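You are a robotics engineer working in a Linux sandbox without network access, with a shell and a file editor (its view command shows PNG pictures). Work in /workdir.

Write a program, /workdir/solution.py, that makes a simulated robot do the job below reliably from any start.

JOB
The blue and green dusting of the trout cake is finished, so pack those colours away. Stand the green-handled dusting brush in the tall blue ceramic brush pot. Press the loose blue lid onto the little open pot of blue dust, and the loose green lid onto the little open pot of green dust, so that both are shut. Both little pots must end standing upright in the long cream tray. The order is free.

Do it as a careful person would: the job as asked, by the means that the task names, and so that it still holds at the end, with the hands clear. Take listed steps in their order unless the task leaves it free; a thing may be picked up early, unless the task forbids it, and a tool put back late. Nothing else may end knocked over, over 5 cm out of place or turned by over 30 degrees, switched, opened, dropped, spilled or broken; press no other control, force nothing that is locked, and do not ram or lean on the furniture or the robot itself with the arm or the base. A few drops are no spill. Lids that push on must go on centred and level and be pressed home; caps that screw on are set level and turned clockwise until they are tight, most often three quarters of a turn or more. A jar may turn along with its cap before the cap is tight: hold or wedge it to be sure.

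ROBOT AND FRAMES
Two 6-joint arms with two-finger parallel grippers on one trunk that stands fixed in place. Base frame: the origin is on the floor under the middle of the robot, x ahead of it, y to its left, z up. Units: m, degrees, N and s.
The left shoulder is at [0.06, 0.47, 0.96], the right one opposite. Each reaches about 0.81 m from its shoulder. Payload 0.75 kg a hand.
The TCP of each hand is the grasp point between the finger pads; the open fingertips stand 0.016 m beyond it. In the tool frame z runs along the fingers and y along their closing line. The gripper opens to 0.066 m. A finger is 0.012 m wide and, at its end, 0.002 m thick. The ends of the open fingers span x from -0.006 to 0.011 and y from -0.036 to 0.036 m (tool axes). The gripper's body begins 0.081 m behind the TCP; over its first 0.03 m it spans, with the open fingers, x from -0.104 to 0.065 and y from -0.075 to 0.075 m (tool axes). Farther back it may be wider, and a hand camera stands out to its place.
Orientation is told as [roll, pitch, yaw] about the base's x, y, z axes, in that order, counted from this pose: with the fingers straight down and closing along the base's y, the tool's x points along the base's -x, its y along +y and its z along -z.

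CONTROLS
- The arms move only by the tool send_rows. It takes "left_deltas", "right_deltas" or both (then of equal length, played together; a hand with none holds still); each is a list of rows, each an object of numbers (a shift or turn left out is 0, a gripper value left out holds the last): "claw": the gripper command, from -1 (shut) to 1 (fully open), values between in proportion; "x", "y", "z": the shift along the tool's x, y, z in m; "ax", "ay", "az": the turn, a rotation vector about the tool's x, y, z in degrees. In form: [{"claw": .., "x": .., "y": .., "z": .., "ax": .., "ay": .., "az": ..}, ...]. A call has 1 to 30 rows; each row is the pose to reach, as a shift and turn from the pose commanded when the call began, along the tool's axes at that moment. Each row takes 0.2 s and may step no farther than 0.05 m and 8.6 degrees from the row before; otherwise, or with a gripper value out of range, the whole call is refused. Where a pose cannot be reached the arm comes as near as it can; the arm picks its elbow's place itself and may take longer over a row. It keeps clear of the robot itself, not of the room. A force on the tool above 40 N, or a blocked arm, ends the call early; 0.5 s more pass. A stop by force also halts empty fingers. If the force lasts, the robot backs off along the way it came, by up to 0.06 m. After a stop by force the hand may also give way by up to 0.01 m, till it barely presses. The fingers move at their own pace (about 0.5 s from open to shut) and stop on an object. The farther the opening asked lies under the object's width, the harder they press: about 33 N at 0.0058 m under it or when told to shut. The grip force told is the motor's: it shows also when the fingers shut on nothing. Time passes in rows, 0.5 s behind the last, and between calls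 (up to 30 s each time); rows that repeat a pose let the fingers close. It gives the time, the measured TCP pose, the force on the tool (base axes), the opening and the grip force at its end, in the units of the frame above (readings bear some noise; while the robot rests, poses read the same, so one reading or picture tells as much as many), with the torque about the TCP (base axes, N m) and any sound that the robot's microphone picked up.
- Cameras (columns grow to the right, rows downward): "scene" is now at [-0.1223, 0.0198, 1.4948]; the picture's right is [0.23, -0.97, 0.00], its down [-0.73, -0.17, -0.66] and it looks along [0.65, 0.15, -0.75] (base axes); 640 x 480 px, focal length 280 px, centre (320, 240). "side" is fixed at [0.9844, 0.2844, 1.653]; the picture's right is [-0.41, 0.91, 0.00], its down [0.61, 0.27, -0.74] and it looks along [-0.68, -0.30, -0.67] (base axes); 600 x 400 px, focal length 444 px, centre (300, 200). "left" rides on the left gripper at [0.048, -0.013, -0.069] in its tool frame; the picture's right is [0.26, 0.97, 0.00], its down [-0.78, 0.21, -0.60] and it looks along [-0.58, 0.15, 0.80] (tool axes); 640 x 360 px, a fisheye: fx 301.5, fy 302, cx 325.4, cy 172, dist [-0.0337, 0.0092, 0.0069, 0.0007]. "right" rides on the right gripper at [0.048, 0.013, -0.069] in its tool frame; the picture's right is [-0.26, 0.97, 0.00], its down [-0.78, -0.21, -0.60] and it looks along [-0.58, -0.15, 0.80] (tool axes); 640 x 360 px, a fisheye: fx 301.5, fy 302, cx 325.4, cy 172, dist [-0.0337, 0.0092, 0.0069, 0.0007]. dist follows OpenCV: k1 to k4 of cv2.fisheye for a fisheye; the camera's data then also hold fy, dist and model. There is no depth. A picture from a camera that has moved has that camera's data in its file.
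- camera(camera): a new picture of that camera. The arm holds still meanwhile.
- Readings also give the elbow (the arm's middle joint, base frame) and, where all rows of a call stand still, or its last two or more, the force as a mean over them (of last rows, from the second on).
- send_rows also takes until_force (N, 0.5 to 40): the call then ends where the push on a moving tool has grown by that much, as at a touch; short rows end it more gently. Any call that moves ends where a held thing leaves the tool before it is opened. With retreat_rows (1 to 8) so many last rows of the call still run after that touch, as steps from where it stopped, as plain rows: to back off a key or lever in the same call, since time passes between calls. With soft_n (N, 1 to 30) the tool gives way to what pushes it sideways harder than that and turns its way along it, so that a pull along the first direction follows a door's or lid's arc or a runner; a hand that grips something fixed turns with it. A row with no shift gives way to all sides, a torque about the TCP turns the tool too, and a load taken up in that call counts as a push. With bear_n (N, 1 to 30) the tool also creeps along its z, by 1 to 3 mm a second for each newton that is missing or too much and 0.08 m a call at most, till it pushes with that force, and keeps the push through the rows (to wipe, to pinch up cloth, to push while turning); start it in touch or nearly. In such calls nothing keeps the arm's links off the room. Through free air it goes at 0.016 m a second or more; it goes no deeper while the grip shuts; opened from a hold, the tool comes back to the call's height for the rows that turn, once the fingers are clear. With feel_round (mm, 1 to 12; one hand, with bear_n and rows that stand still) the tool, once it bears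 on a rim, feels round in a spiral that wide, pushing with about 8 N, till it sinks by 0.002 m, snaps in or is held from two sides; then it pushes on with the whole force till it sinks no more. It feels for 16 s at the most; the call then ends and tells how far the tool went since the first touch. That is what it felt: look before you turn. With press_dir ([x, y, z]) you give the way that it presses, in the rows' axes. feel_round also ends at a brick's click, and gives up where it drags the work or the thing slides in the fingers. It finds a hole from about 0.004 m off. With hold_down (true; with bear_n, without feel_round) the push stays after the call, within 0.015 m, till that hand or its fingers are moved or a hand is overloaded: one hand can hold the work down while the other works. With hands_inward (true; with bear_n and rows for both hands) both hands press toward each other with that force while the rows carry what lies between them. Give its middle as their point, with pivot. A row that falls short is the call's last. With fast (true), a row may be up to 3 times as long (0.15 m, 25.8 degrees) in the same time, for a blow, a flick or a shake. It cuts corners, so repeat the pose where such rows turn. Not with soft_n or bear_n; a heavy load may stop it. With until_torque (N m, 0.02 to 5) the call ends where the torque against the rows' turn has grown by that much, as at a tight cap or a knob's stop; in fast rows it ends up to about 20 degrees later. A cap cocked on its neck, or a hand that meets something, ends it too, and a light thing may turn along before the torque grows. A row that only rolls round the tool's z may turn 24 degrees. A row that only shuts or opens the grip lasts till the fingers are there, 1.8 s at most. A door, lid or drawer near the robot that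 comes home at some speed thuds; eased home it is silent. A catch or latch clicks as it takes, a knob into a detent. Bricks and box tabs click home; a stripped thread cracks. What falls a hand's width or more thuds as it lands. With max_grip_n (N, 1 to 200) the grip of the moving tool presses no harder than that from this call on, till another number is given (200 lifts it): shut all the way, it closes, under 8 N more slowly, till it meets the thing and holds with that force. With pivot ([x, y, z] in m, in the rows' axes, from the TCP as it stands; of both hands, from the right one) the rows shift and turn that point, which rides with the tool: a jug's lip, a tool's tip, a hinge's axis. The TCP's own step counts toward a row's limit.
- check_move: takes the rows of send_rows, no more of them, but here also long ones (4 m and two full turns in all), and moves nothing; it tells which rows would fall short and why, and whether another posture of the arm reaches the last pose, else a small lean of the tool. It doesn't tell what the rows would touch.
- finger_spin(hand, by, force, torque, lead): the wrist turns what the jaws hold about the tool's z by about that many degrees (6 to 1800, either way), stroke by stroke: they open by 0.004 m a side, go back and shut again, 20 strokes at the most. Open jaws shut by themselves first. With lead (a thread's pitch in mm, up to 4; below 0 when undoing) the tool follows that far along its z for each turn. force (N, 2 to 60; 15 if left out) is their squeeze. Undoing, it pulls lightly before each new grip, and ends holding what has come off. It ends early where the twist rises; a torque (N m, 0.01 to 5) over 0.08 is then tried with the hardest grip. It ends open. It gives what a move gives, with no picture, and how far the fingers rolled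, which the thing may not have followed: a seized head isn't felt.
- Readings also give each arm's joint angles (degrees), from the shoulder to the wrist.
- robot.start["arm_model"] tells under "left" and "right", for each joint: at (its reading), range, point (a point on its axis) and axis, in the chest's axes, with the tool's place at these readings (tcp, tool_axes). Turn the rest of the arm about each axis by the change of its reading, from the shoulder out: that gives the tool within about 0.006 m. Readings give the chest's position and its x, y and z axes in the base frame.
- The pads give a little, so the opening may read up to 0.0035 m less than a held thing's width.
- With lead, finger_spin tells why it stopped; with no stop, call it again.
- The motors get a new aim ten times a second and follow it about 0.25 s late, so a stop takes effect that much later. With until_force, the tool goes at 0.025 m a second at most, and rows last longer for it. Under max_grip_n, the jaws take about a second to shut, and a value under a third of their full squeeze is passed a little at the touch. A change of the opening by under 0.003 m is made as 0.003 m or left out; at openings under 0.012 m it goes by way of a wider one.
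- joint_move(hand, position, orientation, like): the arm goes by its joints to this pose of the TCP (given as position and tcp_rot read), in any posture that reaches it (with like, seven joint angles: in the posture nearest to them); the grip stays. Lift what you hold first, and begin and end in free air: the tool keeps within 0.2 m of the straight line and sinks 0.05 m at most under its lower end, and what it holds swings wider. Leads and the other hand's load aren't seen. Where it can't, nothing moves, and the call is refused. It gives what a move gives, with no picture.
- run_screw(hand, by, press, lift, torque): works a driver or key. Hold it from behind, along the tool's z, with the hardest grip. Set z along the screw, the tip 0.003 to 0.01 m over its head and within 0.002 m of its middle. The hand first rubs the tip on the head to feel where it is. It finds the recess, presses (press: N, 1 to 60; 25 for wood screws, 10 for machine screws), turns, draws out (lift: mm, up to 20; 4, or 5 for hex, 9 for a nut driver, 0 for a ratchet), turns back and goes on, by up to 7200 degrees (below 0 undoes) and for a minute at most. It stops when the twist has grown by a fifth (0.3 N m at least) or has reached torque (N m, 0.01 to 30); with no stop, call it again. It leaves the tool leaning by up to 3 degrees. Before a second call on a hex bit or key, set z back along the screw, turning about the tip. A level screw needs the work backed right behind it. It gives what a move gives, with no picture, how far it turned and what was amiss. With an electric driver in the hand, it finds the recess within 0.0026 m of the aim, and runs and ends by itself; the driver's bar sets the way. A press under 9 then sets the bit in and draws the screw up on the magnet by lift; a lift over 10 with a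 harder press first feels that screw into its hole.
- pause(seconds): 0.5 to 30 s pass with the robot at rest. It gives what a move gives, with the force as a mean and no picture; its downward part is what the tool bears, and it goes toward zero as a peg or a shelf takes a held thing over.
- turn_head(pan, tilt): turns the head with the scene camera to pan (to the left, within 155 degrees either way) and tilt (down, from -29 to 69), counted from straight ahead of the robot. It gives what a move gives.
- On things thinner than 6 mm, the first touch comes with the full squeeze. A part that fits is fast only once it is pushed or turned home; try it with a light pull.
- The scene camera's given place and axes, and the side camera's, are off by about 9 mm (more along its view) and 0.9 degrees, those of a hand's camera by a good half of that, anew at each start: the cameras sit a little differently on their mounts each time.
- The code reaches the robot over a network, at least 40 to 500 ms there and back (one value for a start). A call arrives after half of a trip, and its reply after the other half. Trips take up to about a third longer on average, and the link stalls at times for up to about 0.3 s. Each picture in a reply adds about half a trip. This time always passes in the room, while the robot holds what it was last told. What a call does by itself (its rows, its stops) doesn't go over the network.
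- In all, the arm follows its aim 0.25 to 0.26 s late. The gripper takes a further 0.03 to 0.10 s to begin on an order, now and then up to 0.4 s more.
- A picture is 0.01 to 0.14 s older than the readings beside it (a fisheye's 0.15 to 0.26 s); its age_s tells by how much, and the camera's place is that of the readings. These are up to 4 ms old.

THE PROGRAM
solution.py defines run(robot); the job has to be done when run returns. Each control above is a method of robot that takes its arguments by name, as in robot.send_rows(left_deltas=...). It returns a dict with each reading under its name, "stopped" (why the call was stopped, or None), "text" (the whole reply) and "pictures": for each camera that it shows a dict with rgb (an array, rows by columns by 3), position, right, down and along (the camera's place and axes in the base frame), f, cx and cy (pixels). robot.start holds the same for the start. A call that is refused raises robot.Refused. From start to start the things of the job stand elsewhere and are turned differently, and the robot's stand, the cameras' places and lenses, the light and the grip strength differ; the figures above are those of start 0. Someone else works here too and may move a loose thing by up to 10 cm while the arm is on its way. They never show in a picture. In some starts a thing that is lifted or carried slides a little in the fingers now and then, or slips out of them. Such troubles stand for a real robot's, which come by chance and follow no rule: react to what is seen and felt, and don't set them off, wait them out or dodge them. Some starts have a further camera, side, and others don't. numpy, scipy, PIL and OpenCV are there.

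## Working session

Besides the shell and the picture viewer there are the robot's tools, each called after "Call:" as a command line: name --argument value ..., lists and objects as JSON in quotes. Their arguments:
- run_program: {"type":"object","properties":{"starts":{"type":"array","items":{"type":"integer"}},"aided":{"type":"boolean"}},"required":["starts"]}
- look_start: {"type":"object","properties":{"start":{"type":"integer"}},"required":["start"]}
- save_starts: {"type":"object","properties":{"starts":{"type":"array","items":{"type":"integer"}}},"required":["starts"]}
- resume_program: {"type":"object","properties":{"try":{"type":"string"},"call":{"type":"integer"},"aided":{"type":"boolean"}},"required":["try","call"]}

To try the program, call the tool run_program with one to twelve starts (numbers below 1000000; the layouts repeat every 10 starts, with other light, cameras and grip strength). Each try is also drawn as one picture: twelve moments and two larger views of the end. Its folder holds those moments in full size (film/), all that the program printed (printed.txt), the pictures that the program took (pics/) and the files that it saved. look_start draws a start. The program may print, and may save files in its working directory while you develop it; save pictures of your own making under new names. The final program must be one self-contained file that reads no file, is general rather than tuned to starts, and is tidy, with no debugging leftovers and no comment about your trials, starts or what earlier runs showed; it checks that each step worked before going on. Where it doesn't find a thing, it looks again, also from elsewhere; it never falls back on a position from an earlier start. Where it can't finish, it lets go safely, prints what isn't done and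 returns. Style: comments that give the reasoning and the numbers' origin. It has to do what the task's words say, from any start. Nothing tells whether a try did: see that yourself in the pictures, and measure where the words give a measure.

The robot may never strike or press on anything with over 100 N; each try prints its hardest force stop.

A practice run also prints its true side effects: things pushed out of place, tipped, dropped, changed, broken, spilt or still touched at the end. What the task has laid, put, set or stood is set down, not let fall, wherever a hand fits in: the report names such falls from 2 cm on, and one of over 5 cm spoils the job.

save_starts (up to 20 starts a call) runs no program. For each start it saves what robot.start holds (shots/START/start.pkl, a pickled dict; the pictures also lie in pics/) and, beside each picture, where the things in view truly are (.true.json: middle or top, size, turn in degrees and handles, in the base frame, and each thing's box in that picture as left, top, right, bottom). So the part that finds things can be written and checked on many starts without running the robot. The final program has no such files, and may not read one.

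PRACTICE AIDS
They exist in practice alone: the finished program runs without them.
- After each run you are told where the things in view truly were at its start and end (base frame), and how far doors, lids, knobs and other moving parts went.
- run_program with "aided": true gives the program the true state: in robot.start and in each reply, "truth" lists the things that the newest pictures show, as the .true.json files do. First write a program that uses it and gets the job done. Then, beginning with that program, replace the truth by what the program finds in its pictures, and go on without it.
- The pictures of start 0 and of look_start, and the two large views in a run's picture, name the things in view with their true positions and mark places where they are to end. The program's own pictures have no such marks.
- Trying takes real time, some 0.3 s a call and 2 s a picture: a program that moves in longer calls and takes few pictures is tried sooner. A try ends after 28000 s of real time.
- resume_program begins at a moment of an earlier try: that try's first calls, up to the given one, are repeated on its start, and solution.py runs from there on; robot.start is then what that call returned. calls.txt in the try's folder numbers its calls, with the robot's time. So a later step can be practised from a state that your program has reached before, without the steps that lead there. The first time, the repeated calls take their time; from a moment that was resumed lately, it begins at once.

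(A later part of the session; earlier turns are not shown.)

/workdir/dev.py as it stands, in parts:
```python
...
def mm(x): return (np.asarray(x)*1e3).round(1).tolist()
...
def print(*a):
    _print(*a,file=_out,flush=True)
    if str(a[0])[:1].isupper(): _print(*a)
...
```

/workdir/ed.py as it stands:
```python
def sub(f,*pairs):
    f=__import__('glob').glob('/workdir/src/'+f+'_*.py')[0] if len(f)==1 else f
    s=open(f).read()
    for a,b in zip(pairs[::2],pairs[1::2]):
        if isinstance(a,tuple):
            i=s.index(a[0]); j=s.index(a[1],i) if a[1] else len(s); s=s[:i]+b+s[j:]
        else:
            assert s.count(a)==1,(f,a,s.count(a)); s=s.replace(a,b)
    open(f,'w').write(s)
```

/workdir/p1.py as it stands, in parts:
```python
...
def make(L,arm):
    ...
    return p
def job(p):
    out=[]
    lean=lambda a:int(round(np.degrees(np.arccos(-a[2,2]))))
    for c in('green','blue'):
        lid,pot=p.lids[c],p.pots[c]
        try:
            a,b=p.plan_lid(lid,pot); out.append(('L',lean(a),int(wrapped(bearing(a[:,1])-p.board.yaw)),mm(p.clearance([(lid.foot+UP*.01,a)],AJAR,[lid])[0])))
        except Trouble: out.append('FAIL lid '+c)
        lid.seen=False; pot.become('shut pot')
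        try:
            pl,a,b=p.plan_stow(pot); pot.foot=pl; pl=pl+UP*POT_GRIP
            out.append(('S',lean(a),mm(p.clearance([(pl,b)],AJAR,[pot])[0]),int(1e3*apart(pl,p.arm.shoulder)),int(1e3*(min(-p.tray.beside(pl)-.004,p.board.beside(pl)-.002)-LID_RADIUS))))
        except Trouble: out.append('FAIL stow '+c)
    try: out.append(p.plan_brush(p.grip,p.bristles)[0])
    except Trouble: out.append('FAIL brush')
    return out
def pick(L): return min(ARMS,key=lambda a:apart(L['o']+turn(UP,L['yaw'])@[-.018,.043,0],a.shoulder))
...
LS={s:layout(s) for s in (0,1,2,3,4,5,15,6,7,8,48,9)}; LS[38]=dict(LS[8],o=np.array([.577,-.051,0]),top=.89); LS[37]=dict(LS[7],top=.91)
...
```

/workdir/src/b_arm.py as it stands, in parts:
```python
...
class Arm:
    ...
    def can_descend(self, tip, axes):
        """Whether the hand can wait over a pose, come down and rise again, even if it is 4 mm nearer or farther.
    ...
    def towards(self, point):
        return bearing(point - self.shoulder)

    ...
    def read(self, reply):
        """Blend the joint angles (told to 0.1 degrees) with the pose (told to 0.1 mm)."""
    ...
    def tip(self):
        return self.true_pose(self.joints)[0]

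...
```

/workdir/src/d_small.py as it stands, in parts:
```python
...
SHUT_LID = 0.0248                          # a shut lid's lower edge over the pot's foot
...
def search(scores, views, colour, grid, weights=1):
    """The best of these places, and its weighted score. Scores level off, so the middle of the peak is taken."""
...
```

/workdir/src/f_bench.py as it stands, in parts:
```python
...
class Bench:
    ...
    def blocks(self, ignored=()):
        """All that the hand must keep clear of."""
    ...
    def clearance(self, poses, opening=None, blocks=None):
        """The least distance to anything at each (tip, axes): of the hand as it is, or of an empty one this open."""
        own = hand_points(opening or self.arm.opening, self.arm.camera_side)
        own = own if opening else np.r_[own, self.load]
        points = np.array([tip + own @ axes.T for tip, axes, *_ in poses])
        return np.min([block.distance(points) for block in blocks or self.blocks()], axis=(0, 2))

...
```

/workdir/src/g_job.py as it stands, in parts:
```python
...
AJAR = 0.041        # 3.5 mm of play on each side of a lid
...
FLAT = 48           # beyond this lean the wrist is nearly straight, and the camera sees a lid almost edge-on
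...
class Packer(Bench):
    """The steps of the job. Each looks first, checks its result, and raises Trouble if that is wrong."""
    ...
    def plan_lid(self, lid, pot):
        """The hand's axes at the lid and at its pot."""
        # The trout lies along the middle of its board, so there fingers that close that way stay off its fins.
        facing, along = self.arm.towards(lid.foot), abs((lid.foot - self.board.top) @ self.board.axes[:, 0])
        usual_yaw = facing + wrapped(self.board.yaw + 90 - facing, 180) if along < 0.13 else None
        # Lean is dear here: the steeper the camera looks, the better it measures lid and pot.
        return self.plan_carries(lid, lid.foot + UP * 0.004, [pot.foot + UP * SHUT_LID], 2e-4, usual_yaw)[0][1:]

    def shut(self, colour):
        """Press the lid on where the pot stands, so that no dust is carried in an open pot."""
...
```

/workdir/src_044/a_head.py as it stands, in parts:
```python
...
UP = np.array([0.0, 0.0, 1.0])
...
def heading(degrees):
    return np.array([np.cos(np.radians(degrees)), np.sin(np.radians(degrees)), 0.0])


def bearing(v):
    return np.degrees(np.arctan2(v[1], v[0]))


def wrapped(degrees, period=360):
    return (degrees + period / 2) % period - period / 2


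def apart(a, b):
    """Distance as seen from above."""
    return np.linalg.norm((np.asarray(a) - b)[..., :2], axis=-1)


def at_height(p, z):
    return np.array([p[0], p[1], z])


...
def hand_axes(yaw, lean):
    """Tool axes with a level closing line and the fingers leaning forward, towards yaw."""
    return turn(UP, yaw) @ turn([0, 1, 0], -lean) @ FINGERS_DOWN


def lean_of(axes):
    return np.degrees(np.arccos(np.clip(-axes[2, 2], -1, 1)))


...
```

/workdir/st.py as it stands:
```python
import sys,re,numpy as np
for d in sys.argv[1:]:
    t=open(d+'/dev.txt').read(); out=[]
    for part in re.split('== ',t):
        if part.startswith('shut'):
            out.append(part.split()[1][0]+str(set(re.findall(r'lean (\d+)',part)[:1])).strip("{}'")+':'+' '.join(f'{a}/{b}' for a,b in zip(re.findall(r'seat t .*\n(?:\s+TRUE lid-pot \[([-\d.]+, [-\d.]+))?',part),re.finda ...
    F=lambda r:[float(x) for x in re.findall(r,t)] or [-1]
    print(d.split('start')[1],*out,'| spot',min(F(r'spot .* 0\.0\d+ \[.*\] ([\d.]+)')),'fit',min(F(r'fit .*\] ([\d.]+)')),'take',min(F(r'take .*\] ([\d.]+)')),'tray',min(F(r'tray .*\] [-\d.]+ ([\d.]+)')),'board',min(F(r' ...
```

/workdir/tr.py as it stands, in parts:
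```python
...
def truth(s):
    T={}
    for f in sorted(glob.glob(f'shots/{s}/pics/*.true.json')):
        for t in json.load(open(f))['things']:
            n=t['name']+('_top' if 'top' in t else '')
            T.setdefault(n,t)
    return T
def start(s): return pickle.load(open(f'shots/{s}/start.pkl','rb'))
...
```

```bash
cd /workdir && cat > x5.py <<'E'
from p1 import *
import os
S={}
for s in sorted(int(x) for x in os.listdir('shots') if x.isdigit()):
    try: T=truth(s); o=np.array(T['blue dust pot']['centre'])
    except Exception: continue
    S.setdefault((s%10,*o[:2].round(2)),(s,o))
def bp(cap,w,step):
  def best_pose(self, tip, lean, thing, usual=None):
        asides = np.arange(-70, 71, step)
        usual, strictness = (self.arm.towards(tip), 5e-5) if usual is None else (usual, 2e-4)
        src=apart(tip,thing.foot)<.001
        poses = [(tip-UP*.004*src, hand_axes(usual + aside, lean)) for aside in asides]
        rooms = self.clearance(poses, AJAR, [b for b in self.blocks([thing]) if b.top[2]>thing.foot[2]+.002]).clip(None, cap if src else .01)
        merits = np.minimum(rooms,w*rooms) - strictness * abs(asides)
        for best in np.argsort(-merits):
            if rooms[best] > -0.007 and self.arm.can_descend(tip,poses[best][1]):
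                return merits[best], poses[best][1]
        return -1, None
  return best_pose
V=[Packer.best_pose,bp(.01,1,5),bp(.004,3,5)]
if __name__=='__main__':
 for k,(s,o) in sorted(S.items()):
    L=dict(LS[s%10],o=at_height(o,0),top=o[2]-.0625); out=[]
    for f in V:
        Packer.best_pose=f; p=make(L,pick(L)); r=''
        for c in('green','blue'):
            lid,pot=p.lids[c],p.pots[c]
            try:
                a,b=p.plan_lid(lid,pot); r+=' %2d/%4d/%4d/%5.1f'%(round(lean_of(a)),wrapped(bearing(a[:,1])-p.board.yaw) if c=='green' else wrapped(bearing(a[:,1])-90-p.arm.towards(lid.foot)),wrapped(bearing(b[:,1])-90-p.arm.towards(pot.foot)),1e3*p.clearance([(lid.foot,a)],AJAR,[b for b in p.blocks([lid]) if b.top[2]>lid.foot[2]+.002])[0])
            except Trouble: r+=' FAIL'
            lid.seen=pot.seen=False
        out.append(r)
    print('%3d'%s,p.arm.side[0],' |'.join(out))
E
python3 x5.py
```

```text
  0 l  10/   0/   0/ 19.2 30/  10/   0/  0.7 | 10/   0/   0/ 19.2 42/  10/   0/  4.7 | 10/   0/   0/ 19.2 42/  10/   0/  4.7
  1 l  10/   0/   0/ 19.2 22/   0/   0/ -2.7 | 10/   0/   0/ 19.2 22/  44/   0/  2.7 | 10/   0/   0/ 19.2 22/  44/   0/  2.7
  2 r  10/   0/   0/ 19.2 10/ -19/   0/  2.7 | 10/   0/   0/ 19.2 10/  44/   0/ 11.9 | 10/   0/   0/ 19.2 10/  34/   0/  4.3
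  3 l  18/   0/   0/ 21.6 34/  10/   0/  1.1 | 18/   0/   0/ 21.6 46/  10/   0/  5.7 | 18/   0/   0/ 21.6 42/  10/   0/  3.8
  4 l  10/   0/   0/ 19.2 10/   0/   0/  3.0 | 10/   0/   0/ 19.2 14/  59/   0/ 11.1 | 10/   0/   0/ 19.2 10/   0/   0/  3.0
  5 l  10/   0/   0/ 19.2 10/  10/   0/  1.7 | 10/   0/   0/ 19.2 10/  69/   0/ 12.7 | 10/   0/   0/ 19.2 14/   0/   0/  3.1
 15 l  10/   0/   0/ 19.2 22/  20/   0/  0.4 | 10/   0/   0/ 19.2 22/  20/   0/  0.4 | 10/   0/   0/ 19.2 22/  20/   0/  0.4
475 l  10/   0/   0/ 19.2 30/  10/   0/  0.3 | 10/   0/   0/ 19.2 26/  10/   0/  0.5 | 10/   0/   0/ 19.2 26/  10/   0/  0.5
 56 l  10/   0/   0/ 19.2 26/  10/   0/  0.3 | 10/   0/   0/ 19.2 42/  10/   0/  4.4 | 10/   0/   0/ 19.2 26/  10/   0/  0.3
  6 l  18/   0/   0/ 21.6 34/   0/   0/  0.3 | 18/   0/   0/ 21.6 42/   5/   0/  4.6 | 18/   0/   0/ 21.6 38/   5/   0/  3.1
417 r  10/   0/   0/ 19.2 10/ -19/   0/  2.1 | 10/   0/   0/ 19.2 10/  44/   0/ 13.5 | 10/   0/   0/ 19.2 10/  34/   0/  5.6
  7 l  22/   0/   0/ 22.2 34/   0/   0/  0.9 | 22/   0/   0/ 22.2 46/   0/   0/  5.1 | 22/   0/   0/ 22.2 34/   5/   0/  1.8
  8 r  30/   0/   0/ 22.6 34/   0/   0/  2.4 | 30/   0/   0/ 22.6 34/  24/   0/ 12.1 | 30/   0/   0/ 22.6 34/   4/   0/  4.2
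 48 l  10/   0/   0/ 19.2 26/  10/   0/  0.3 | 10/   0/   0/ 19.2 26/   5/   0/  0.5 | 10/   0/   0/ 19.2 26/   5/   0/  0.5
  9 l  10/   0/   0/ 19.2 22/   0/   0/ -2.7 | 10/   0/   0/ 19.2 26/  49/   0/  3.6 | 10/   0/   0/ 19.2 26/  49/   0/  3.6
```

```bash
cd /workdir && python3 - <<'E'
import glob,re,numpy as np,collections
G=collections.defaultdict(list)
for f in sorted(glob.glob('runs/0[234]*_start*/dev.txt')):
    if f[5:8] not in ('027','029','032','033','034','041','043','046'): continue
    t=open(f).read(); s=int(re.search(r'start(\d+)',f)[1])
    for seg in t.split('== ')[1:]:
        if not seg.startswith('shut blue'): continue
        P=[np.array(eval(x)) for x in re.findall(r'fit the blue open pot (\[.*?\])',seg)]
        ln=re.search(r'lean (\d+)',seg); d=re.search(r'down t \S+ (\[.*?\])',seg)
        if len(P)>1 and ln: G[s%10].append(f"{s}:{ln[1]}/{np.linalg.norm((P[1]-P[0])[:2]):.0f}/{seg.count('push rise')}")
for k in sorted(G): print(k,*G[k])
E
```

```text
0 50:30/0/1 60:30/0/1 70:30/0/1 80:30/0/1 600:30/0/1
1 41:22/0/1 51:22/2/1 61:22/2/1 71:22/0/1 81:22/2/1 601:22/0/2
2 42:11/3/1 52:10/3/6 52:10/0/1 52:10/2/1 72:11/0/1 82:10/1/1 92:10/0/1 602:10/0/1 1012:11/1/1
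3 43:34/1/1 53:34/1/1 73:34/1/1 83:38/2/1 603:38/0/1
4 44:14/1/1 54:14/1/1 74:11/4/1 604:11/4/1
5 45:15/1/1 65:14/1/6 65:15/1/6 65:14/0/1 75:10/0/1 85:10/1/1 95:22/1/1 15:23/3/1 55:22/1/1 95:23/0/1 445:22/1/1 465:23/4/1 475:30/1/1 605:11/1/1 55:22/2/1
6 46:34/0/1 56:26/0/1 76:34/1/1 66:27/2/1 406:26/1/1 496:26/2/1 606:26/1/1 1016:34/2/1
7 47:34/1/1 57:34/0/1 67:34/2/1 77:34/3/1 417:10/0/1 517:11/3/2 537:10/3/1 607:34/0/1
8 38:54/1/1 48:30/2/1 58:34/1/1 68:34/0/1 78:34/1/1 208:30/0/1 38:54/1/1 88:35/0/1 98:34/1/1 98:35/0/3 208:30/0/1 38:50/1/1 608:34/1/2 1008:46/0/1
9 49:23/4/1 59:23/1/1 79:27/1/1 609:19/3/1
```

```bash
cd /workdir && sed -i 's/rooms\[best\] > -0.007/rooms[best] > -0.0035/; s/^V=.*/V=[Packer.best_pose,bp(.002,1,10),bp(.002,1,5),bp(.004,1,10)]\nS[(8,.577,-.051)]=(38,np.array([.577,-.051,.953])); S[(8,.577,-.09)]=(38,np.array([.577,-.09,.953])); S[(8,.577,-.03)]=(38,np.array([.577,-.03,.953]))/' x5.py && python3 x5.py; ls p*.py; sed -n 1,40p p2.py
```

```text
  0 l  10/   0/   0/ 19.2 30/  10/   0/  0.7 | 10/   0/   0/ 19.2 30/  10/   0/  0.7 | 10/   0/   0/ 19.2 30/  10/   0/  0.7 | 10/   0/   0/ 19.2 42/  10/   0/  4.7
  1 l  10/   0/   0/ 19.2 22/   0/   0/ -2.7 | 10/   0/   0/ 19.2 26/  10/   0/  0.4 | 10/   0/   0/ 19.2 22/  44/   0/  2.7 | 10/   0/   0/ 19.2 26/  49/   0/  3.5
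  2 r  10/   0/   0/ 19.2 10/ -19/   0/  2.7 | 10/   0/   0/ 19.2 10/  -9/   0/  1.5 | 10/   0/   0/ 19.2 10/  -9/   0/  1.5 | 10/   0/   0/ 19.2 10/  39/   0/  7.9
  3 l  18/   0/   0/ 21.6 34/  10/   0/  1.1 | 18/   0/   0/ 21.6 34/  10/   0/  1.1 | 18/   0/   0/ 21.6 34/  10/   0/  1.1 | 18/   0/   0/ 21.6 42/  10/   0/  3.8
  4 l  10/   0/   0/ 19.2 10/   0/   0/  3.0 | 10/   0/   0/ 19.2 10/   0/   0/  3.0 | 10/   0/   0/ 19.2 10/   0/   0/  3.0 | 10/   0/   0/ 19.2 10/   0/   0/  3.0
  5 l  10/   0/   0/ 19.2 10/  10/   0/  1.7 | 10/   0/   0/ 19.2 10/   0/   0/  1.7 | 10/   0/   0/ 19.2 10/   5/   0/  2.4 | 10/   0/   0/ 19.2 14/   0/   0/  3.1
 15 l  10/   0/   0/ 19.2 22/  20/   0/  0.4 | 10/   0/   0/ 19.2 22/  20/   0/  0.4 | 10/   0/   0/ 19.2 22/  20/   0/  0.4 | 10/   0/   0/ 19.2 22/  20/   0/  0.4
475 l  10/   0/   0/ 19.2 30/  10/   0/  0.3 | 10/   0/   0/ 19.2 26/  10/   0/  0.5 | 10/   0/   0/ 19.2 26/  10/   0/  0.5 | 10/   0/   0/ 19.2 26/  10/   0/  0.5
 56 l  10/   0/   0/ 19.2 26/  10/   0/  0.3 | 10/   0/   0/ 19.2 26/  10/   0/  0.3 | 10/   0/   0/ 19.2 26/  10/   0/  0.3 | 10/   0/   0/ 19.2 26/  10/   0/  0.3
  6 l  18/   0/   0/ 21.6 34/   0/   0/  0.3 | 18/   0/   0/ 21.6 34/   0/   0/  0.3 | 18/   0/   0/ 21.6 34/   5/   0/  1.7 | 18/   0/   0/ 21.6 46/   0/   0/  3.4
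417 r  10/   0/   0/ 19.2 10/ -19/   0/  2.1 | 10/   0/   0/ 19.2 10/ -19/   0/  2.1 | 10/   0/   0/ 19.2 10/ -19/   0/  2.1 | 10/   0/   0/ 19.2 10/  39/   0/  9.4
  7 l  22/   0/   0/ 22.2 34/   0/   0/  0.9 | 22/   0/   0/ 22.2 34/   0/   0/  0.9 | 22/   0/   0/ 22.2 34/   5/   0/  1.8 | 22/   0/   0/ 22.2 42/   0/   0/  3.3
  8 r  30/   0/   0/ 22.6 34/   0/   0/  2.4 | 30/   0/   0/ 22.6 34/   0/   0/  2.4 | 30/   0/   0/ 22.6 34/   0/   0/  2.4 | 30/   0/   0/ 22.6 34/   9/   0/  5.5
 38 r  42/   0/   0/ 23.3 42/   9/   0/  0.1 | 42/   0/   0/ 23.3 42/   0/   0/  0.1 | 42/   0/   0/ 23.3 42/  14/   0/  3.4 | 42/   0/   0/ 23.3 46/  19/   0/  6.2
 38 r  50/   9/   0/ 22.4 50/   9/   0/ -0.9 | 50/   9/   0/ 22.4 50/   9/   0/ -0.9 | 50/   9/   0/ 22.4 50/  14/   0/  3.3 | 50/   9/   0/ 22.4 50/   9/   0/ -0.9
 38 l  30/   0/   0/ 22.6 54/  20/   0/  1.3 | 30/   0/   0/ 22.6 54/  20/   0/  1.3 | 30/   0/   0/ 22.6 54/  25/   0/  4.5 | 30/   0/   0/ 22.6 54/  20/   0/  1.3
 48 l  10/   0/   0/ 19.2 26/  10/   0/  0.3 | 10/   0/   0/ 19.2 26/  10/   0/  0.3 | 10/   0/   0/ 19.2 26/   5/   0/  0.5 | 10/   0/   0/ 19.2 38/  10/   0/  3.4
  9 l  10/   0/   0/ 19.2 22/   0/   0/ -2.7 | 10/   0/   0/ 19.2 26/  10/   0/  0.4 | 10/   0/   0/ 19.2 22/  15/   0/ -0.3 | 10/   0/   0/ 19.2 26/  49/   0/  3.6
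p1.py
p2.py
p3.py
p4.py
p5.py
p6.py
p7.py
plot.py
from p1 import *
ims=[]
for s in (7,48,15):
    L=LS[s]; p=make(L,pick(L))
    for t in p.lids.values(): t.seen=False
    for t in p.pots.values(): t.become('shut pot'); t.seen=False
    places,rooms=p.tray_floor(); im=np.full((600,600,3),255,np.uint8); c=p.tray.top; f=lambda P:(300-(np.array(P)-c)[...,1::-1]*2600)
    poly(im,f(corners(p.board)),(0,0,0)); poly(im,f(corners(p.tray)),(200,150,0))
    for pl,r in zip(places,rooms):
        m,a=max((p.best_pose(pl+UP*POT_GRIP,l,None) for l in range(10,59,4)),key=lambda x:x[0])
        if a is None: continue
        P=pl+UP*POT_GRIP+hand_points(AJAR,-1)@a.T; D=np.array([b.distance(P) for b in p.blocks()]); i,j=np.unravel_index(D.argmin(),D.shape)
        cv2.putText(im,str(int(round(D.min()*1e3))),tuple((f(pl)+[-6,4]).astype(int).tolist()),0,.35,(255,0,0) if j<56 else (0,150,0) if j<64 else (0,0,255))
    ims.append(im)
mont(ims,3,'pics/m.png')
```

```bash
cd /workdir && python3 p1.py > p1_before.txt; python3 - <<'E'
from ed import sub
sub('g',
('    def best_pose(','        plans = []\n        for target'),
'''    def best_pose(self, tip, lean, thing, ample=0.01, usual=None):
        """The best axes for an open hand round a thing, and their merit; -1 if there is no room or reach.

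        The merit is the clearance, up to what is ample, less 1 mm for each 20 degrees that the
        hand is turned from the arm's line, or for each 5 degrees from a usual yaw.
        """
        asides = np.arange(-70, 71, 5)
        usual, strictness = (self.arm.towards(tip), 5e-5) if usual is None else (usual, 2e-4)
        poses = [(tip, hand_axes(usual + aside, lean)) for aside in asides]
        # The fingertips are the hand's lowest part, so the surface that they may touch is not in the way.
        blocks = [block for block in self.blocks(ignored=[thing]) if block.top[2] > tip[2] + 0.004]
        rooms = self.clearance(poses, AJAR, blocks).clip(None, ample)
        merits = rooms - strictness * abs(asides)
        for best in np.argsort(-merits):  # an overlap of 3 mm is within the models' errors: at worst a graze
            if rooms[best] > -0.003 and self.arm.can_descend(*poses[best]):
                return merits[best], poses[best][1]
        return -1, None

    def plan_carries(self, thing, source, targets, lean_cost, **at_the_source):
        """For each target: a merit, and axes at both ends that differ only in yaw, so that the load stays level.

        The worse end counts most. A degree of lean costs as much as lean_cost (m) of room; beyond FLAT, 5 times that.
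        """
        starts = [(lean, *self.best_pose(source, lean, thing, **at_the_source)) for lean in range(10, 59, 4)]
''',
('        usual_yaw = facing','    def shut(self'),
'''        usual = facing + wrapped(self.board.yaw + 90 - facing, 180) if along < 0.13 else None
        # Lean is dear here: the steeper the camera looks, the better it measures lid and pot.
        # Both were just measured to 1 mm, so 2 mm of room between finger and pot will do.
        return self.plan_carries(lid, lid.foot, [pot.foot + UP * SHUT_LID], 2e-4, ample=0.002, usual=usual)[0][1:]

''')
sub('f','apart(foot, near) < 0.003','apart(foot, near) < 0.005','at that very place','at about that place')
E
python3 p1.py > p1_after.txt; paste -d'\n' p1_before.txt p1_after.txt | tr -d "'(),"; sed -n 1,40p p7.py
```

```text
from p1 import *
# jitter round known hard stands
for k in range(int(sys.argv[1]),int(sys.argv[2])):
    r=np.random.default_rng(k); s=(15,15,15,48,38,15,15)[k%7]; L=dict(LS[s]); L['o']=L['o']+[*r.uniform(-.012,.012,2),0]; L['tray']=L['tray']+[*r.uniform(-.008,.008,2),0]; L['tyaw']+=r.uniform(-5,5); L['top']=r.uniform(.888,.912); L['yaw']+=r.uniform(-2,2)
    p=make(L,pick(L)); o=quiet(job,p); print(k,s,*o,flush=True)Traceback (most recent call last):
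  File "/workdir/p1.py", line 47, in <module>
    p=make(L,pick(L)); t=time.time(); o=quiet(job,p); print(s,*o,round(time.time()-t)); ims.append(draw(p))
                                        ~~~~~^^^^^^^
  File "/workdir/p1.py", line 42, in quiet
    try: return f(*a)
                ~^^^^
  File "/workdir/p1.py", line 23, in job
    a,b=p.plan_lid(lid,pot); out.append(('L',lean(a),int(wrapped(bearing(a[:,1])-p.board.yaw)),mm(p.clearance([(lid.foot+UP*.01,a)],AJAR,[lid])[0])))
                                                                                                  ~~~~~~~~~~~^^^^^^^^^^^^^^^^^^^^^^^^^^^^^^^^^^
  File "<string>", line 992, in clearance
AttributeError: 'Small' object has no attribute 'distance'
Traceback (most recent call last):
  File "/workdir/p1.py", line 47, in <module>
    p=make(L,pick(L)); t=time.time(); o=quiet(job,p); print(s,*o,round(time.time()-t)); ims.append(draw(p))
                                        ~~~~~^^^^^^^
  File "/workdir/p1.py", line 42, in quiet
    try: return f(*a)
                ~^^^^
  File "/workdir/p1.py", line 23, in job
    a,b=p.plan_lid(lid,pot); out.append(('L',lean(a),int(wrapped(bearing(a[:,1])-p.board.yaw)),mm(p.clearance([(lid.foot+UP*.01,a)],AJAR,[lid])[0])))
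                                                                                                  ~~~~~~~~~~~^^^^^^^^^^^^^^^^^^^^^^^^^^^^^^^^^^
  File "<string>", line 992, in clearance
AttributeError: 'Small' object has no attribute 'distance'
```

```bash
cd /workdir && sed -i 's/AJAR,\[lid\])/AJAR,IG(p,[lid]))/; s/AJAR,\[pot\])/AJAR,IG(p,[pot]))/; s/^def job(p):/IG=lambda p,t: p.blocks(t) if hasattr(p,"may_meet_jar") else t\ndef job(p):/' p1.py && (SRC=src_044 OMP_NUM_THREADS=1 python3 p1.py > p1_before.txt & OMP_NUM_THREADS=1 python3 p1.py > p1_after.txt; wait); paste -d'\n' p1_before.txt p1_after.txt | tr -d "'(),"
cat > x6.py <<'E'
from p1 import *
# lid planning over a grid of stands
for yaw in (-6,0,8):
  print('yaw',yaw)
  for x in (.55,.58,.61,.64,.67,.70):
    row=[]
    for y in np.arange(-.2,.26,.03):
        L=dict(LS[8],o=np.array([x,y,0]),yaw=yaw,top=.9); p=make(L,pick(L)); r=0
        for c in('green','blue'):
            lid,pot=p.lids[c],p.pots[c]
            try: r=max(r,round(lean_of(p.plan_lid(lid,pot)[0])))
            except Trouble: r=99
            lid.seen=pot.seen=False
        row.append(p.arm.side[0]+('%2d'%r if r<99 else '--'))
    print(x,*row)
E
(SRC=src_044 OMP_NUM_THREADS=1 python3 x6.py > a.txt & OMP_NUM_THREADS=1 python3 x6.py > b.txt; wait); paste a.txt b.txt
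```

```text
0 L 10 0 9.8 S 10 25.3 574 24 L 30 -35 3.6 S 30 15.5 538 19 1 30 8
0 L 10 0 9.8 S 10 25.3 574 24 L 30 -35 3.6 S 30 15.5 538 19 1 30 9
1 L 10 0 9.8 S 34 13.8 661 12 L 22 -49 3.8 S 38 9.4 672 12 1 30 10
1 L 10 0 9.8 S 34 13.8 661 12 L 22 -4 7.8 S 38 11.0 672 12 1 30 12
2 L 10 0 9.8 S 10 10.3 514 24 L 10 -42 5.2 S 10 18.3 564 20 1 30 7
2 L 10 0 9.8 S 10 10.3 514 24 L 10 -32 5.0 S 10 18.3 564 20 1 30 7
3 L 18 0 9.7 S 26 9.4 632 12 L 34 -37 4.7 S 38 9.3 683 14 1 30 8
3 L 18 0 9.7 S 26 9.4 632 12 L 34 -37 4.7 S 38 10.3 680 14 1 30 10
4 L 10 0 9.8 S 10 25.3 526 35 L 10 -45 3.0 S 10 14.5 571 18 1 30 11
4 L 10 0 9.8 S 10 25.3 526 35 L 10 -45 3.0 S 10 14.5 571 18 1 30 13
5 L 10 0 9.8 S 30 25.0 650 36 L 10 -36 5.2 S 18 10.5 600 18 1 30 15
5 L 10 0 9.8 S 30 25.0 650 36 L 10 -41 5.9 S 18 10.5 600 18 1 30 20
15 L 10 0 9.8 S 42 11.9 703 30 L 22 -35 3.5 S 34 9.5 660 12 1 30 15
15 L 10 0 9.8 S 34 9.4 666 12 L 22 -35 3.5 S 46 5.9 714 36 1 30 20
6 L 18 0 9.7 S 18 14.1 572 18 L 34 -40 6.4 S 30 11.7 622 18 1 30 11
6 L 18 0 9.7 S 18 14.1 572 18 L 34 -35 3.8 S 30 11.7 622 18 1 30 13
7 L 22 0 9.6 S 38 10.1 627 8 L 34 -37 5.1 S 38 2.7 675 6 1 30 8
7 L 22 0 9.6 S 38 10.1 627 8 L 34 -32 2.7 S 38 2.7 675 6 1 30 9
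8 L 30 0 9.5 S 30 14.2 638 20 L 34 15 9.1 S 22 10.6 587 18 1 30 7
8 L 30 0 9.5 S 30 14.2 638 20 L 34 15 9.1 S 22 10.6 587 18 1 30 8
48 L 10 0 9.8 S 46 3.2 713 18 L 26 -34 2.9 S 38 3.5 675 6 1 30 10
48 L 10 0 9.8 S 46 4.1 709 12 L 26 -39 3.8 S 38 3.5 669 6 1 30 12
9 L 10 0 9.8 S 22 13.8 620 24 L 22 -48 4.6 S 22 10.5 616 14 1 30 10
9 L 10 0 9.8 S 22 19.2 613 18 L 22 -33 2.9 S 22 10.3 620 18 1 30 12
38 L 50 9 9.2 S 46 15.9 692 20 L 50 31 4.2 S 38 13.0 643 18 1 10 4
38 L 50 4 9.2 S 46 15.9 692 20 L 50 36 5.3 S 38 13.0 643 18 1 10 4
37 L 22 0 9.6 S 38 10.1 627 8 L 34 -37 5.1 S 38 1.9 671 6 1 30 7
37 L 22 0 9.6 S 38 10.1 627 8 L 34 -32 2.7 S 38 1.9 671 6 1 30 9
yaw -6	yaw -6
0.55 r22 r26 r30 r34 r42 r46 l46 l42 l34 l34 l30 l22 l18 l14 l10 l10	0.55 r22 r26 r30 r34 r42 r46 l46 l42 l34 l30 l26 l22 l18 l14 l10 l10
0.58 r30 r30 r38 r42 r46 r50 l50 l46 l42 l38 l30 l26 l22 l22 l18 l14	0.58 r26 r30 r34 r42 r46 r50 l50 l46 l42 l38 l30 l26 l22 l22 l18 l14
0.61 r34 r38 r42 r50 r58 r-- l58 l54 l46 l42 l38 l34 l34 l30 l26 l22	0.61 r34 r38 r46 r50 r54 r-- l58 l54 l46 l42 l38 l34 l30 l26 l22 l22
0.64 r42 r46 r50 r58 r-- r-- l-- l58 l54 l50 l46 l42 l38 l34 l30 l30	0.64 r46 r50 r54 r58 r-- r-- l-- l58 l54 l50 l46 l42 l38 l34 l30 l26
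0.67 r58 r-- r-- r-- r-- r-- l-- l-- l-- l58 l50 l46 l46 l42 l38 l34	0.67 r54 r58 r-- r-- r-- r-- l-- l-- l-- l58 l50 l46 l42 l42 l38 l34
0.7 r-- r-- r-- r-- r-- r-- l-- l-- l-- l-- l58 l54 l50 l46 l46 l42	0.7 r-- r-- r-- r-- r-- r-- l-- l-- l-- l-- l58 l54 l50 l46 l46 l42
yaw 0	yaw 0
0.55 r22 r26 r30 r34 r38 r46 l46 l42 l34 l30 l26 l22 l18 l14 l14 l10	0.55 r22 r26 r30 r34 r38 r46 l46 l42 l34 l30 l26 l22 l18 l14 l10 l10
0.58 r26 r30 r34 r38 r46 r50 l50 l46 l42 l38 l30 l26 l22 l22 l18 l14	0.58 r26 r30 r34 r38 r46 r54 l50 l46 l42 l38 l34 l26 l22 l22 l18 l14
0.61 r34 r38 r42 r46 r54 r-- l58 l54 l46 l42 l38 l34 l30 l26 l22 l22	0.61 r34 r38 r46 r50 r54 r-- l58 l54 l46 l42 l38 l34 l30 l26 l22 l22
0.64 r42 r46 r58 r-- r-- r-- l-- l58 l54 l50 l46 l46 l38 l34 l34 l30	0.64 r46 r46 r54 r-- r-- r-- l-- l58 l54 l50 l46 l42 l38 l34 l30 l26
0.67 r50 r-- r-- r-- r-- r-- l-- l-- l-- l58 l50 l46 l42 l42 l38 l34	0.67 r46 r-- r-- r-- r-- r-- l-- l-- l-- l58 l50 l46 l42 l42 l38 l34
0.7 r-- r-- r-- r-- r-- r-- l-- l-- l-- l-- l58 l54 l50 l46 l46 l42	0.7 r-- r-- r-- r-- r-- r-- l-- l-- l-- l-- l58 l54 l50 l46 l46 l42
yaw 8	yaw 8
0.55 r18 r26 r30 r34 r38 r42 l46 l46 l34 l30 l26 l22 l18 l14 l10 l10	0.55 r18 r22 r26 r34 r38 r46 l46 l42 l34 l30 l26 l22 l18 l14 l10 l10
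0.58 r26 r30 r34 r38 r46 r50 l54 l46 l42 l38 l34 l30 l22 l22 l18 l14	0.58 r26 r30 r34 r38 r42 r54 l54 l46 l42 l38 l30 l26 l22 l22 l18 l14
0.61 r34 r38 r42 r50 r-- r-- l58 l54 l46 l42 l38 l34 l30 l26 l22 l22	0.61 r34 r38 r42 r46 r-- r-- l58 l54 l46 l42 l38 l34 l30 l26 l22 l22
0.64 r38 r42 r50 r-- r-- r-- l-- l58 l54 l50 l46 l42 l38 l34 l30 l26	0.64 r38 r42 r54 r58 r-- r-- l-- l58 l54 l50 l46 l42 l38 l34 l30 l26
0.67 r50 r54 r-- r-- r-- r-- l-- l-- l-- l58 l50 l46 l42 l42 l38 l34	0.67 r50 r54 r-- r-- r-- r-- l-- l-- l-- l58 l50 l46 l42 l42 l38 l34
0.7 r58 r-- r-- r-- r-- r-- l-- l-- l-- l-- l58 l54 l50 l46 l46 l42	0.7 r58 r-- r-- r-- r-- r-- l-- l-- l-- l-- l58 l54 l50 l46 l46 l42
```

```bash
cd /workdir && cat > exp6.py <<'E'


# test only: falsify the belief about the jar
_done=set(); _hide=[0]
def _once(k):
    if k in _done: return False
    _done.add(k); return True
def _mv(s,a,r):
    d=heading(a)*r; print('FAKE jar',mm(d)); s.jar.top=s.jar.top+d
_ps=Packer.plan_stow
def _ps2(s,pot):
    if _once('a'): _mv(s,s.arm.towards(s.jar.top),.03)
    return _ps(s,pot)
Packer.plan_stow=_ps2
_lb=Packer.locate_brush
def _lb2(s,views):
    r=_lb(s,views)
    if _once('b'): _mv(s,100,.04)
    return r
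Packer.locate_brush=_lb2
_co=Packer.close_on
def _co2(s,thing,w):
    _co(s,thing,w)
    if thing=='the brush':
        if _once('e'): _hide[0]=2
        elif _once('c'): _mv(s,-30,.08); _hide[0]=1
Packer.close_on=_co2
_jm=Packer.jar_has_moved
def _jm2(s):
    if _hide[0]: _hide[0]-=1; print('FAKE hidden'); return None
    return _jm(s)
Packer.jar_has_moved=_jm2
E
./mk exp6.py
```

```text
1771 solution.py
```

Call:
run_program --starts '[38,15,1,9,2]' --aided true

```text
start 38: the program ran to its end; ended at 719 s after 350 calls; force stops 0; side effects: none; picture: runs/047_start38/film.png
truly, at the start (base frame, m): dusting brush middle [0.334, -0.058, 0.897], turned -3.0 degrees; brush pot middle [0.401, -0.177, 0.943], turned -115.0 degrees; blue dust pot middle [0.577, -0.051, 0.952], turned 51.0 degrees; pot tray top [0.592, -0.107, 0.893], turned 157.0 degrees; green dust pot middle [0.548, 0.038, 0.952], turned 25.0 degrees; black pot lid middle [0.394, 0.628, 0.918], turned 84.0 degrees; black dust pot middle [0.394, 0.628, 0.904], turned 84.0 degrees; flat brush middle [0.398, -0.302, 0.894], turned -90.0 degrees; pink pot lid middle [0.378, -0.35, 0.893], turned 84.0 degrees; yellow dust pot middle [0.403, 0.718, 0.904], turned 84.0 degrees; green pot lid middle [0.5, 0.075, 0.941], turned 84.0 degrees; pink dust pot middle [0.321, -0.47, 0.905], turned 104.0 degrees; pot tray middle [0.592, -0.107, 0.897], turned 157.0 degrees; trout cake middle [0.597, 0.183, 0.978], turned 109.0 degrees; work sheet middle [0.403, -0.453, 0.89], its own corners [[0.542, -0.657, 0.891], [0.554, -0.257, 0.891], [0.264, -0.249, 0.89], [0.252, -0.649, 0.89]], 100% lying open; blue pot lid middle [0.603, -0.005, 0.941], turned 84.0 degrees
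truly, at the end (base frame, m): dusting brush middle [0.414, -0.162, 0.988], turned -7.0 degrees; brush pot middle [0.401, -0.177, 0.943], turned -115.0 degrees; blue dust pot middle [0.664, -0.126, 0.908], turned 36.0 degrees; green dust pot middle [0.616, -0.135, 0.908], turned 3.0 degrees; pink dust pot middle [0.321, -0.47, 0.905], turned 104.0 degrees; work sheet middle [0.403, -0.453, 0.89], its own corners [[0.542, -0.657, 0.891], [0.554, -0.257, 0.891], [0.264, -0.249, 0.89], [0.252, -0.649, 0.89]], 100% lying open; black pot lid middle [0.394, 0.628, 0.918], turned 84.0 degrees; pink pot lid middle [0.378, -0.35, 0.893], turned 84.0 degrees; mixing dish middle [0.459, -0.443, 0.898], turned 84.0 degrees; black dust pot middle [0.394, 0.628, 0.904], turned 84.0 degrees; flat brush middle [0.398, -0.302, 0.894], turned -90.0 degrees; yellow dust pot middle [0.403, 0.718, 0.904], turned 84.0 degrees; trout cake middle [0.597, 0.183, 0.978], turned 109.0 degrees; white pot lid middle [0.411, 0.797, 0.918], turned 84.0 degrees; water glass middle [0.58, 0.68, 0.928], turned 84.0 degrees; white dust pot middle [0.411, 0.797, 0.904], turned 84.0 degrees
truly, parts that move: wooden turntable turns from 0 (shut) to 360 (open) degrees: -0 at the start, -0.7 to 0.1 on the way, -0.3 at the end
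FAKE jar [22.8, 19.6, 0.0]
Trouble: the brush pot has been moved.
FAKE jar [-6.9, 39.4, 0.0]
Trouble: the brush pot has been moved.
FAKE hidden
FAKE hidden
Trouble: the brush pot is no longer to be seen.
FAKE jar [69.3, -40.0, 0.0]
FAKE hidden
Both pots are shut and stand in the tray; the brush stands in its pot.

start 15: the program ran to its end; ended at 744 s after 388 calls; force stops 0; side effects: none; picture: runs/047_start15/film.png
truly, at the start (base frame, m): dusting brush middle [0.34, 0.115, 0.897], turned 10.0 degrees; brush pot middle [0.36, -0.021, 0.943], turned 97.0 degrees; blue dust pot middle [0.576, 0.172, 0.953], turned 64.0 degrees; pot tray top [0.62, 0.108, 0.894], turned -34.0 degrees; green dust pot middle [0.529, 0.253, 0.953], turned 38.0 degrees; green pot lid middle [0.474, 0.279, 0.941], turned 97.0 degrees; pink dust pot middle [0.416, -0.291, 0.905], turned 117.0 degrees; trout cake middle [0.546, 0.406, 0.979], turned 122.0 degrees; wooden turntable middle [0.508, 0.424, 0.918], turned to -0.0 degrees (shut 0.0, open 360.0); cake board middle [0.557, 0.409, 0.933], turned 122.0 degrees; work sheet middle [0.492, -0.257, 0.891], its own corners [[0.672, -0.427, 0.892], [0.597, -0.034, 0.891], [0.312, -0.088, 0.891], [0.387, -0.481, 0.891]], 100% lying open; blue pot lid middle [0.592, 0.223, 0.941], turned 97.0 degrees; mixing dish middle [0.545, -0.236, 0.898], turned 97.0 degrees; pink pot lid middle [0.446, -0.162, 0.894], turned 97.0 degrees
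truly, at the end (base frame, m): dusting brush middle [0.381, -0.025, 0.988], turned -110.0 degrees; brush pot middle [0.36, -0.024, 0.943], turned 96.0 degrees; blue dust pot middle [0.61, 0.087, 0.909], turned 45.0 degrees; pot tray top [0.62, 0.108, 0.894], turned -34.0 degrees; green dust pot middle [0.657, 0.093, 0.909], turned 31.0 degrees; trout cake middle [0.546, 0.407, 0.979], turned 124.0 degrees; wooden turntable middle [0.508, 0.424, 0.918], turned to 2.4 degrees (shut 0.0, open 360.0); pink dust pot middle [0.416, -0.291, 0.905], turned 117.0 degrees; cake board middle [0.558, 0.411, 0.933], turned 124.0 degrees; work sheet middle [0.492, -0.257, 0.891], its own corners [[0.672, -0.427, 0.892], [0.597, -0.034, 0.891], [0.312, -0.088, 0.891], [0.387, -0.481, 0.891]], 100% lying open; black dust pot middle [0.252, 0.797, 0.905], turned 97.0 degrees; mixing dish middle [0.545, -0.236, 0.898], turned 97.0 degrees; pink pot lid middle [0.446, -0.162, 0.894], turned 97.0 degrees
truly, parts that move: wooden turntable turns from 0 (shut) to 360 (open) degrees: -0 at the start, -0 to 2.6 on the way, 2.4 at the end
FAKE jar [15.5, -25.7, 0.0]
FAKE jar [-6.9, 39.4, 0.0]
Trouble: the brush pot has been moved.
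FAKE hidden
FAKE hidden
Trouble: the brush pot is no longer to be seen.
FAKE jar [69.3, -40.0, 0.0]
Trouble: the left arm can't reach from the brush to its pot.
FAKE hidden
Both pots are shut and stand in the tray; the brush stands in its pot.

start 1: the program ran to its end; ended at 1476 s after 762 calls; force stops 0; side effects: none; picture: runs/047_start1/film.png
truly, at the start (base frame, m): dusting brush middle [0.365, 0.174, 0.905], turned 9.0 degrees; brush pot middle [0.45, 0.065, 0.951], turned -174.0 degrees; blue dust pot middle [0.602, 0.23, 0.961], turned 63.0 degrees; pot tray top [0.616, 0.185, 0.901], turned 111.0 degrees; green dust pot middle [0.556, 0.311, 0.961], turned 37.0 degrees; green pot lid middle [0.502, 0.338, 0.949], turned 96.0 degrees; pink dust pot middle [0.436, -0.232, 0.913], turned 116.0 degrees; trout cake middle [0.574, 0.463, 0.986], turned 121.0 degrees; wooden turntable middle [0.537, 0.482, 0.925], turned to -0.0 degrees (shut 0.0, open 360.0); blue pot lid middle [0.618, 0.28, 0.949], turned 96.0 degrees; cake board middle [0.586, 0.467, 0.94], turned 121.0 degrees; work sheet middle [0.513, -0.199, 0.899], its own corners [[0.691, -0.37, 0.899], [0.621, 0.023, 0.899], [0.336, -0.027, 0.899], [0.405, -0.421, 0.899]], 100% lying open
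truly, at the end (base frame, m): dusting brush middle [0.47, 0.061, 0.996], turned -78.0 degrees; brush pot middle [0.45, 0.065, 0.951], turned -174.0 degrees; blue dust pot middle [0.66, 0.148, 0.917], turned 34.0 degrees; pot tray top [0.616, 0.185, 0.901], turned 111.0 degrees; green dust pot middle [0.619, 0.115, 0.917], turned 23.0 degrees; trout cake middle [0.574, 0.463, 0.986], turned 121.0 degrees; wooden turntable middle [0.537, 0.482, 0.925], turned to -0.2 degrees (shut 0.0, open 360.0); cake board middle [0.586, 0.466, 0.94], turned 121.0 degrees; pink dust pot middle [0.436, -0.232, 0.913], turned 116.0 degrees; work sheet middle [0.513, -0.199, 0.899], its own corners [[0.691, -0.37, 0.899], [0.621, 0.023, 0.899], [0.336, -0.027, 0.899], [0.405, -0.421, 0.899]], 100% lying open
truly, parts that move: wooden turntable turns from 0 (shut) to 360 (open) degrees: -0 at the start, -0.2 to 0.8 on the way, -0.2 at the end
FAKE jar [20.9, -21.5, 0.0]
Trouble: the brush pot has been moved.
FAKE jar [-6.9, 39.4, 0.0]
Trouble: the brush pot has been moved.
FAKE hidden
FAKE hidden
Trouble: the brush pot is no longer to be seen.
FAKE jar [69.3, -40.0, 0.0]
Trouble: the left arm can't reach from the brush to its pot.
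Trouble: the tray was not found.
Trouble: the tray was not found.
Trouble: the tray was not found.
Trouble: the tray was not found.
Trouble: the tray was not found.
Trouble: the tray was not found.
FAKE hidden
Trouble: the tray was not found.
Trouble: the tray was not found.
Trouble: the tray was not found.
Trouble: the tray was not found.
Trouble: the tray was not found.
Trouble: the tray was not found.
Trouble: the tray was not found.
Not done: put the green pot in the tray; put the blue pot in the tray.

start 9: the program ran to its end; ended at 811 s after 370 calls; force stops 0; side effects: none; picture: runs/047_start9/film.png
truly, at the start (base frame, m): dusting brush middle [0.341, 0.157, 0.916], turned 4.0 degrees; brush pot middle [0.347, 0.019, 0.962], turned 91.0 degrees; blue dust pot middle [0.581, 0.191, 0.971], turned 58.0 degrees; pot tray top [0.53, 0.104, 0.912], turned 79.0 degrees; green dust pot middle [0.542, 0.276, 0.971], turned 32.0 degrees; pink dust pot middle [0.376, -0.255, 0.924], turned 111.0 degrees; green pot lid middle [0.491, 0.307, 0.96], turned 91.0 degrees; work sheet middle [0.456, -0.229, 0.909], its own corners [[0.618, -0.415, 0.91], [0.582, -0.017, 0.91], [0.294, -0.042, 0.909], [0.329, -0.441, 0.909]], 100% lying open; pot tray middle [0.53, 0.104, 0.916], turned 79.0 degrees; blue pot lid middle [0.602, 0.239, 0.96], turned 91.0 degrees; mixing dish middle [0.51, -0.213, 0.916], turned 91.0 degrees; trout cake middle [0.574, 0.426, 0.997], turned 116.0 degrees; wooden turntable middle [0.538, 0.448, 0.936], turned to -0.0 degrees (shut 0.0, open 360.0); pink pot lid middle [0.419, -0.129, 0.912], turned 91.0 degrees; cake board middle [0.586, 0.428, 0.951], turned 116.0 degrees
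truly, at the end (base frame, m): dusting brush middle [0.364, 0.005, 1.007], turned -46.0 degrees; brush pot middle [0.348, 0.018, 0.962], turned 90.0 degrees; blue dust pot middle [0.509, 0.089, 0.927], turned 48.0 degrees; pot tray top [0.53, 0.104, 0.912], turned 79.0 degrees; green dust pot middle [0.533, 0.042, 0.927], turned 13.0 degrees; trout cake middle [0.575, 0.427, 0.997], turned 118.0 degrees; wooden turntable middle [0.538, 0.448, 0.936], turned to 1.6 degrees (shut 0.0, open 360.0); pink dust pot middle [0.376, -0.255, 0.924], turned 111.0 degrees; cake board middle [0.586, 0.429, 0.951], turned 118.0 degrees; work sheet middle [0.456, -0.229, 0.909], its own corners [[0.618, -0.415, 0.91], [0.582, -0.017, 0.91], [0.294, -0.042, 0.909], [0.329, -0.441, 0.909]], 100% lying open; mixing dish middle [0.51, -0.213, 0.916], turned 91.0 degrees; pink pot lid middle [0.419, -0.129, 0.912], turned 91.0 degrees
truly, parts that move: wooden turntable turns from 0 (shut) to 360 (open) degrees: -0 at the start, -0 to 1.6 on the way, 1.6 at the end
FAKE jar [16.5, -25.0, 0.0]
Trouble: the brush pot has been moved.
FAKE jar [-6.9, 39.4, 0.0]
Trouble: the brush pot has been moved.
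FAKE hidden
FAKE hidden
Trouble: the brush pot is no longer to be seen.
FAKE jar [69.3, -40.0, 0.0]
FAKE hidden
Both pots are shut and stand in the tray; the brush stands in its pot.

start 2: the program ran to its end; ended at 630 s after 324 calls; force stops 0; side effects: none; picture: runs/047_start2/film.png
truly, at the start (base frame, m): dusting brush middle [0.323, -0.557, 0.907], turned -2.0 degrees; brush pot middle [0.316, -0.694, 0.953], turned 85.0 degrees; blue dust pot middle [0.566, -0.547, 0.962], turned 52.0 degrees; pot tray top [0.549, -0.624, 0.903], turned 110.0 degrees; green dust pot middle [0.536, -0.458, 0.962], turned 26.0 degrees; teal pot lid middle [0.392, 0.378, 0.928], turned 85.0 degrees; teal dust pot middle [0.392, 0.378, 0.914], turned 85.0 degrees; white pot lid middle [0.386, 0.299, 0.928], turned 85.0 degrees; white dust pot middle [0.386, 0.299, 0.914], turned 85.0 degrees; green pot lid middle [0.488, -0.422, 0.951], turned 85.0 degrees; trout cake middle [0.582, -0.312, 0.988], turned 110.0 degrees; yellow pot lid middle [0.379, 0.219, 0.928], turned 85.0 degrees; yellow dust pot middle [0.379, 0.219, 0.914], turned 85.0 degrees; ramekin middle [0.578, 0.444, 0.923], turned 85.0 degrees; wooden turntable middle [0.549, -0.286, 0.927], turned to -0.0 degrees (shut 0.0, open 360.0); cake board middle [0.594, -0.311, 0.942], turned 110.0 degrees
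truly, at the end (base frame, m): dusting brush middle [0.334, -0.704, 0.998], turned -104.0 degrees; brush pot middle [0.316, -0.695, 0.953], turned 86.0 degrees; blue dust pot middle [0.592, -0.68, 0.918], turned 41.0 degrees; pot tray top [0.549, -0.624, 0.903], turned 110.0 degrees; green dust pot middle [0.547, -0.652, 0.918], turned 6.0 degrees; teal pot lid middle [0.392, 0.378, 0.928], turned 85.0 degrees; teal dust pot middle [0.392, 0.378, 0.914], turned 85.0 degrees; white pot lid middle [0.386, 0.299, 0.928], turned 85.0 degrees; white dust pot middle [0.386, 0.299, 0.914], turned 85.0 degrees; yellow pot lid middle [0.379, 0.219, 0.928], turned 85.0 degrees; yellow dust pot middle [0.379, 0.219, 0.914], turned 85.0 degrees; trout cake middle [0.583, -0.312, 0.988], turned 111.0 degrees; ramekin middle [0.578, 0.444, 0.923], turned 85.0 degrees; green pot lid middle [0.547, -0.652, 0.932], turned 46.0 degrees; wooden turntable middle [0.549, -0.286, 0.927], turned to 0.9 degrees (shut 0.0, open 360.0); pot tray middle [0.549, -0.624, 0.907], turned 110.0 degrees
truly, parts that move: wooden turntable turns from 0 (shut) to 360 (open) degrees: -0 at the start, -0 to 1.3 on the way, 0.9 at the end
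FAKE jar [22.6, -19.7, 0.0]
Trouble: the brush pot has been moved.
FAKE jar [-6.9, 39.4, 0.0]
Trouble: the brush pot has been moved.
FAKE hidden
FAKE hidden
Trouble: the brush pot is no longer to be seen.
FAKE jar [69.3, -40.0, 0.0]
FAKE hidden
Both pots are shut and stand in the tray; the brush stands in its pot.
```

```bash
cd /workdir; python3 st.py runs/047_start* | cut -c1-150; grep -nE '^(top|tray|  known|==|Trouble|board)' runs/047_start1/dev.txt | sed -n '1,200p' | awk -F: '$1>120' | cut -c1-90 | awk 'NR<14 || /top/ || NR>100' | head -70
```

```text
1 g10:1.0,0.3/26.0 p20 b26:0.0,0.0/26.0 p14 | spot 0.02 fit 0.14 take 0.74 tray 0.18 board 0.31 jar 0.39 brush 0.94 [(465), (570), (538)] touch 7 Trou
15 g10:1.3,-0.5/27.3 p25 b22:0.0,0.0/25.9 p14 | spot 0.44 fit 0.75 take 0.82 tray 0.35 board 0.35 jar 0.37 brush 0.92 [(3), (478), (548)] touch 7 Trou
2 g10:-0.0,-1.0/28.4 -2.0,0.1/28.2 0.0,1.0/26.0 p20 b10:0.0,0.0/25.7 p14 | spot 0.43 fit 0.72 take 0.81 tray 0.54 board 0.16 jar 0.11 brush 0.89 [(487
38 g50:-0.7,-0.7/27.3 0.0,0.0/25.5 p20 b50:0.8,-0.6/29.6 0.0,0.0/26.7 p20 | spot 0.44 fit 0.66 take 0.68 tray 0.45 board 0.28 jar 0.0 brush 0.91 [(494
9 g11:0.0,0.0/26.2 p25 b23:0.0,0.0/26.1 p20 | spot 0.02 fit 0.0 take 0.66 tray 0.3 board 0.32 jar 0.33 brush 0.91 [(221), (604), (582)] touch 6 Troubl
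122:== stand_brush 458.9
131:Trouble: the brush pot has been moved.
132:== stand_brush 505.5
147:Trouble: the brush pot is no longer to be seen.
149:== stand_brush 596.4
163:Trouble: the left arm can't reach from the brush to its pot.
164:== inspect_tray 662.5
165:board [586.1, 466.4, 947.7] 121.0 0.33
166:tray [621.9, 185.4, 912.7] 109.5 0.22 view 128
167:  known [621.9, 185.4, 912.7] 109.5 0.22
170:top 0.899472703285246 left [ 0.   0.  -0.3 -0.2  0.1  4.2  0.2 -0.1] [ 4.7  4.5 -1.   
171:board [583.1, 467.3, 948.5] 121.0 0.5
172:board [585.1, 465.3, 948.5] 121.0 0.37
239:top 0.8993457529130775 left [ 0.   0.1 -0.4 -0.2  0.2  4.2  0.2 -0.1] [ 4.7  4.5 -1.  
291:Trouble: the tray was not found.
```

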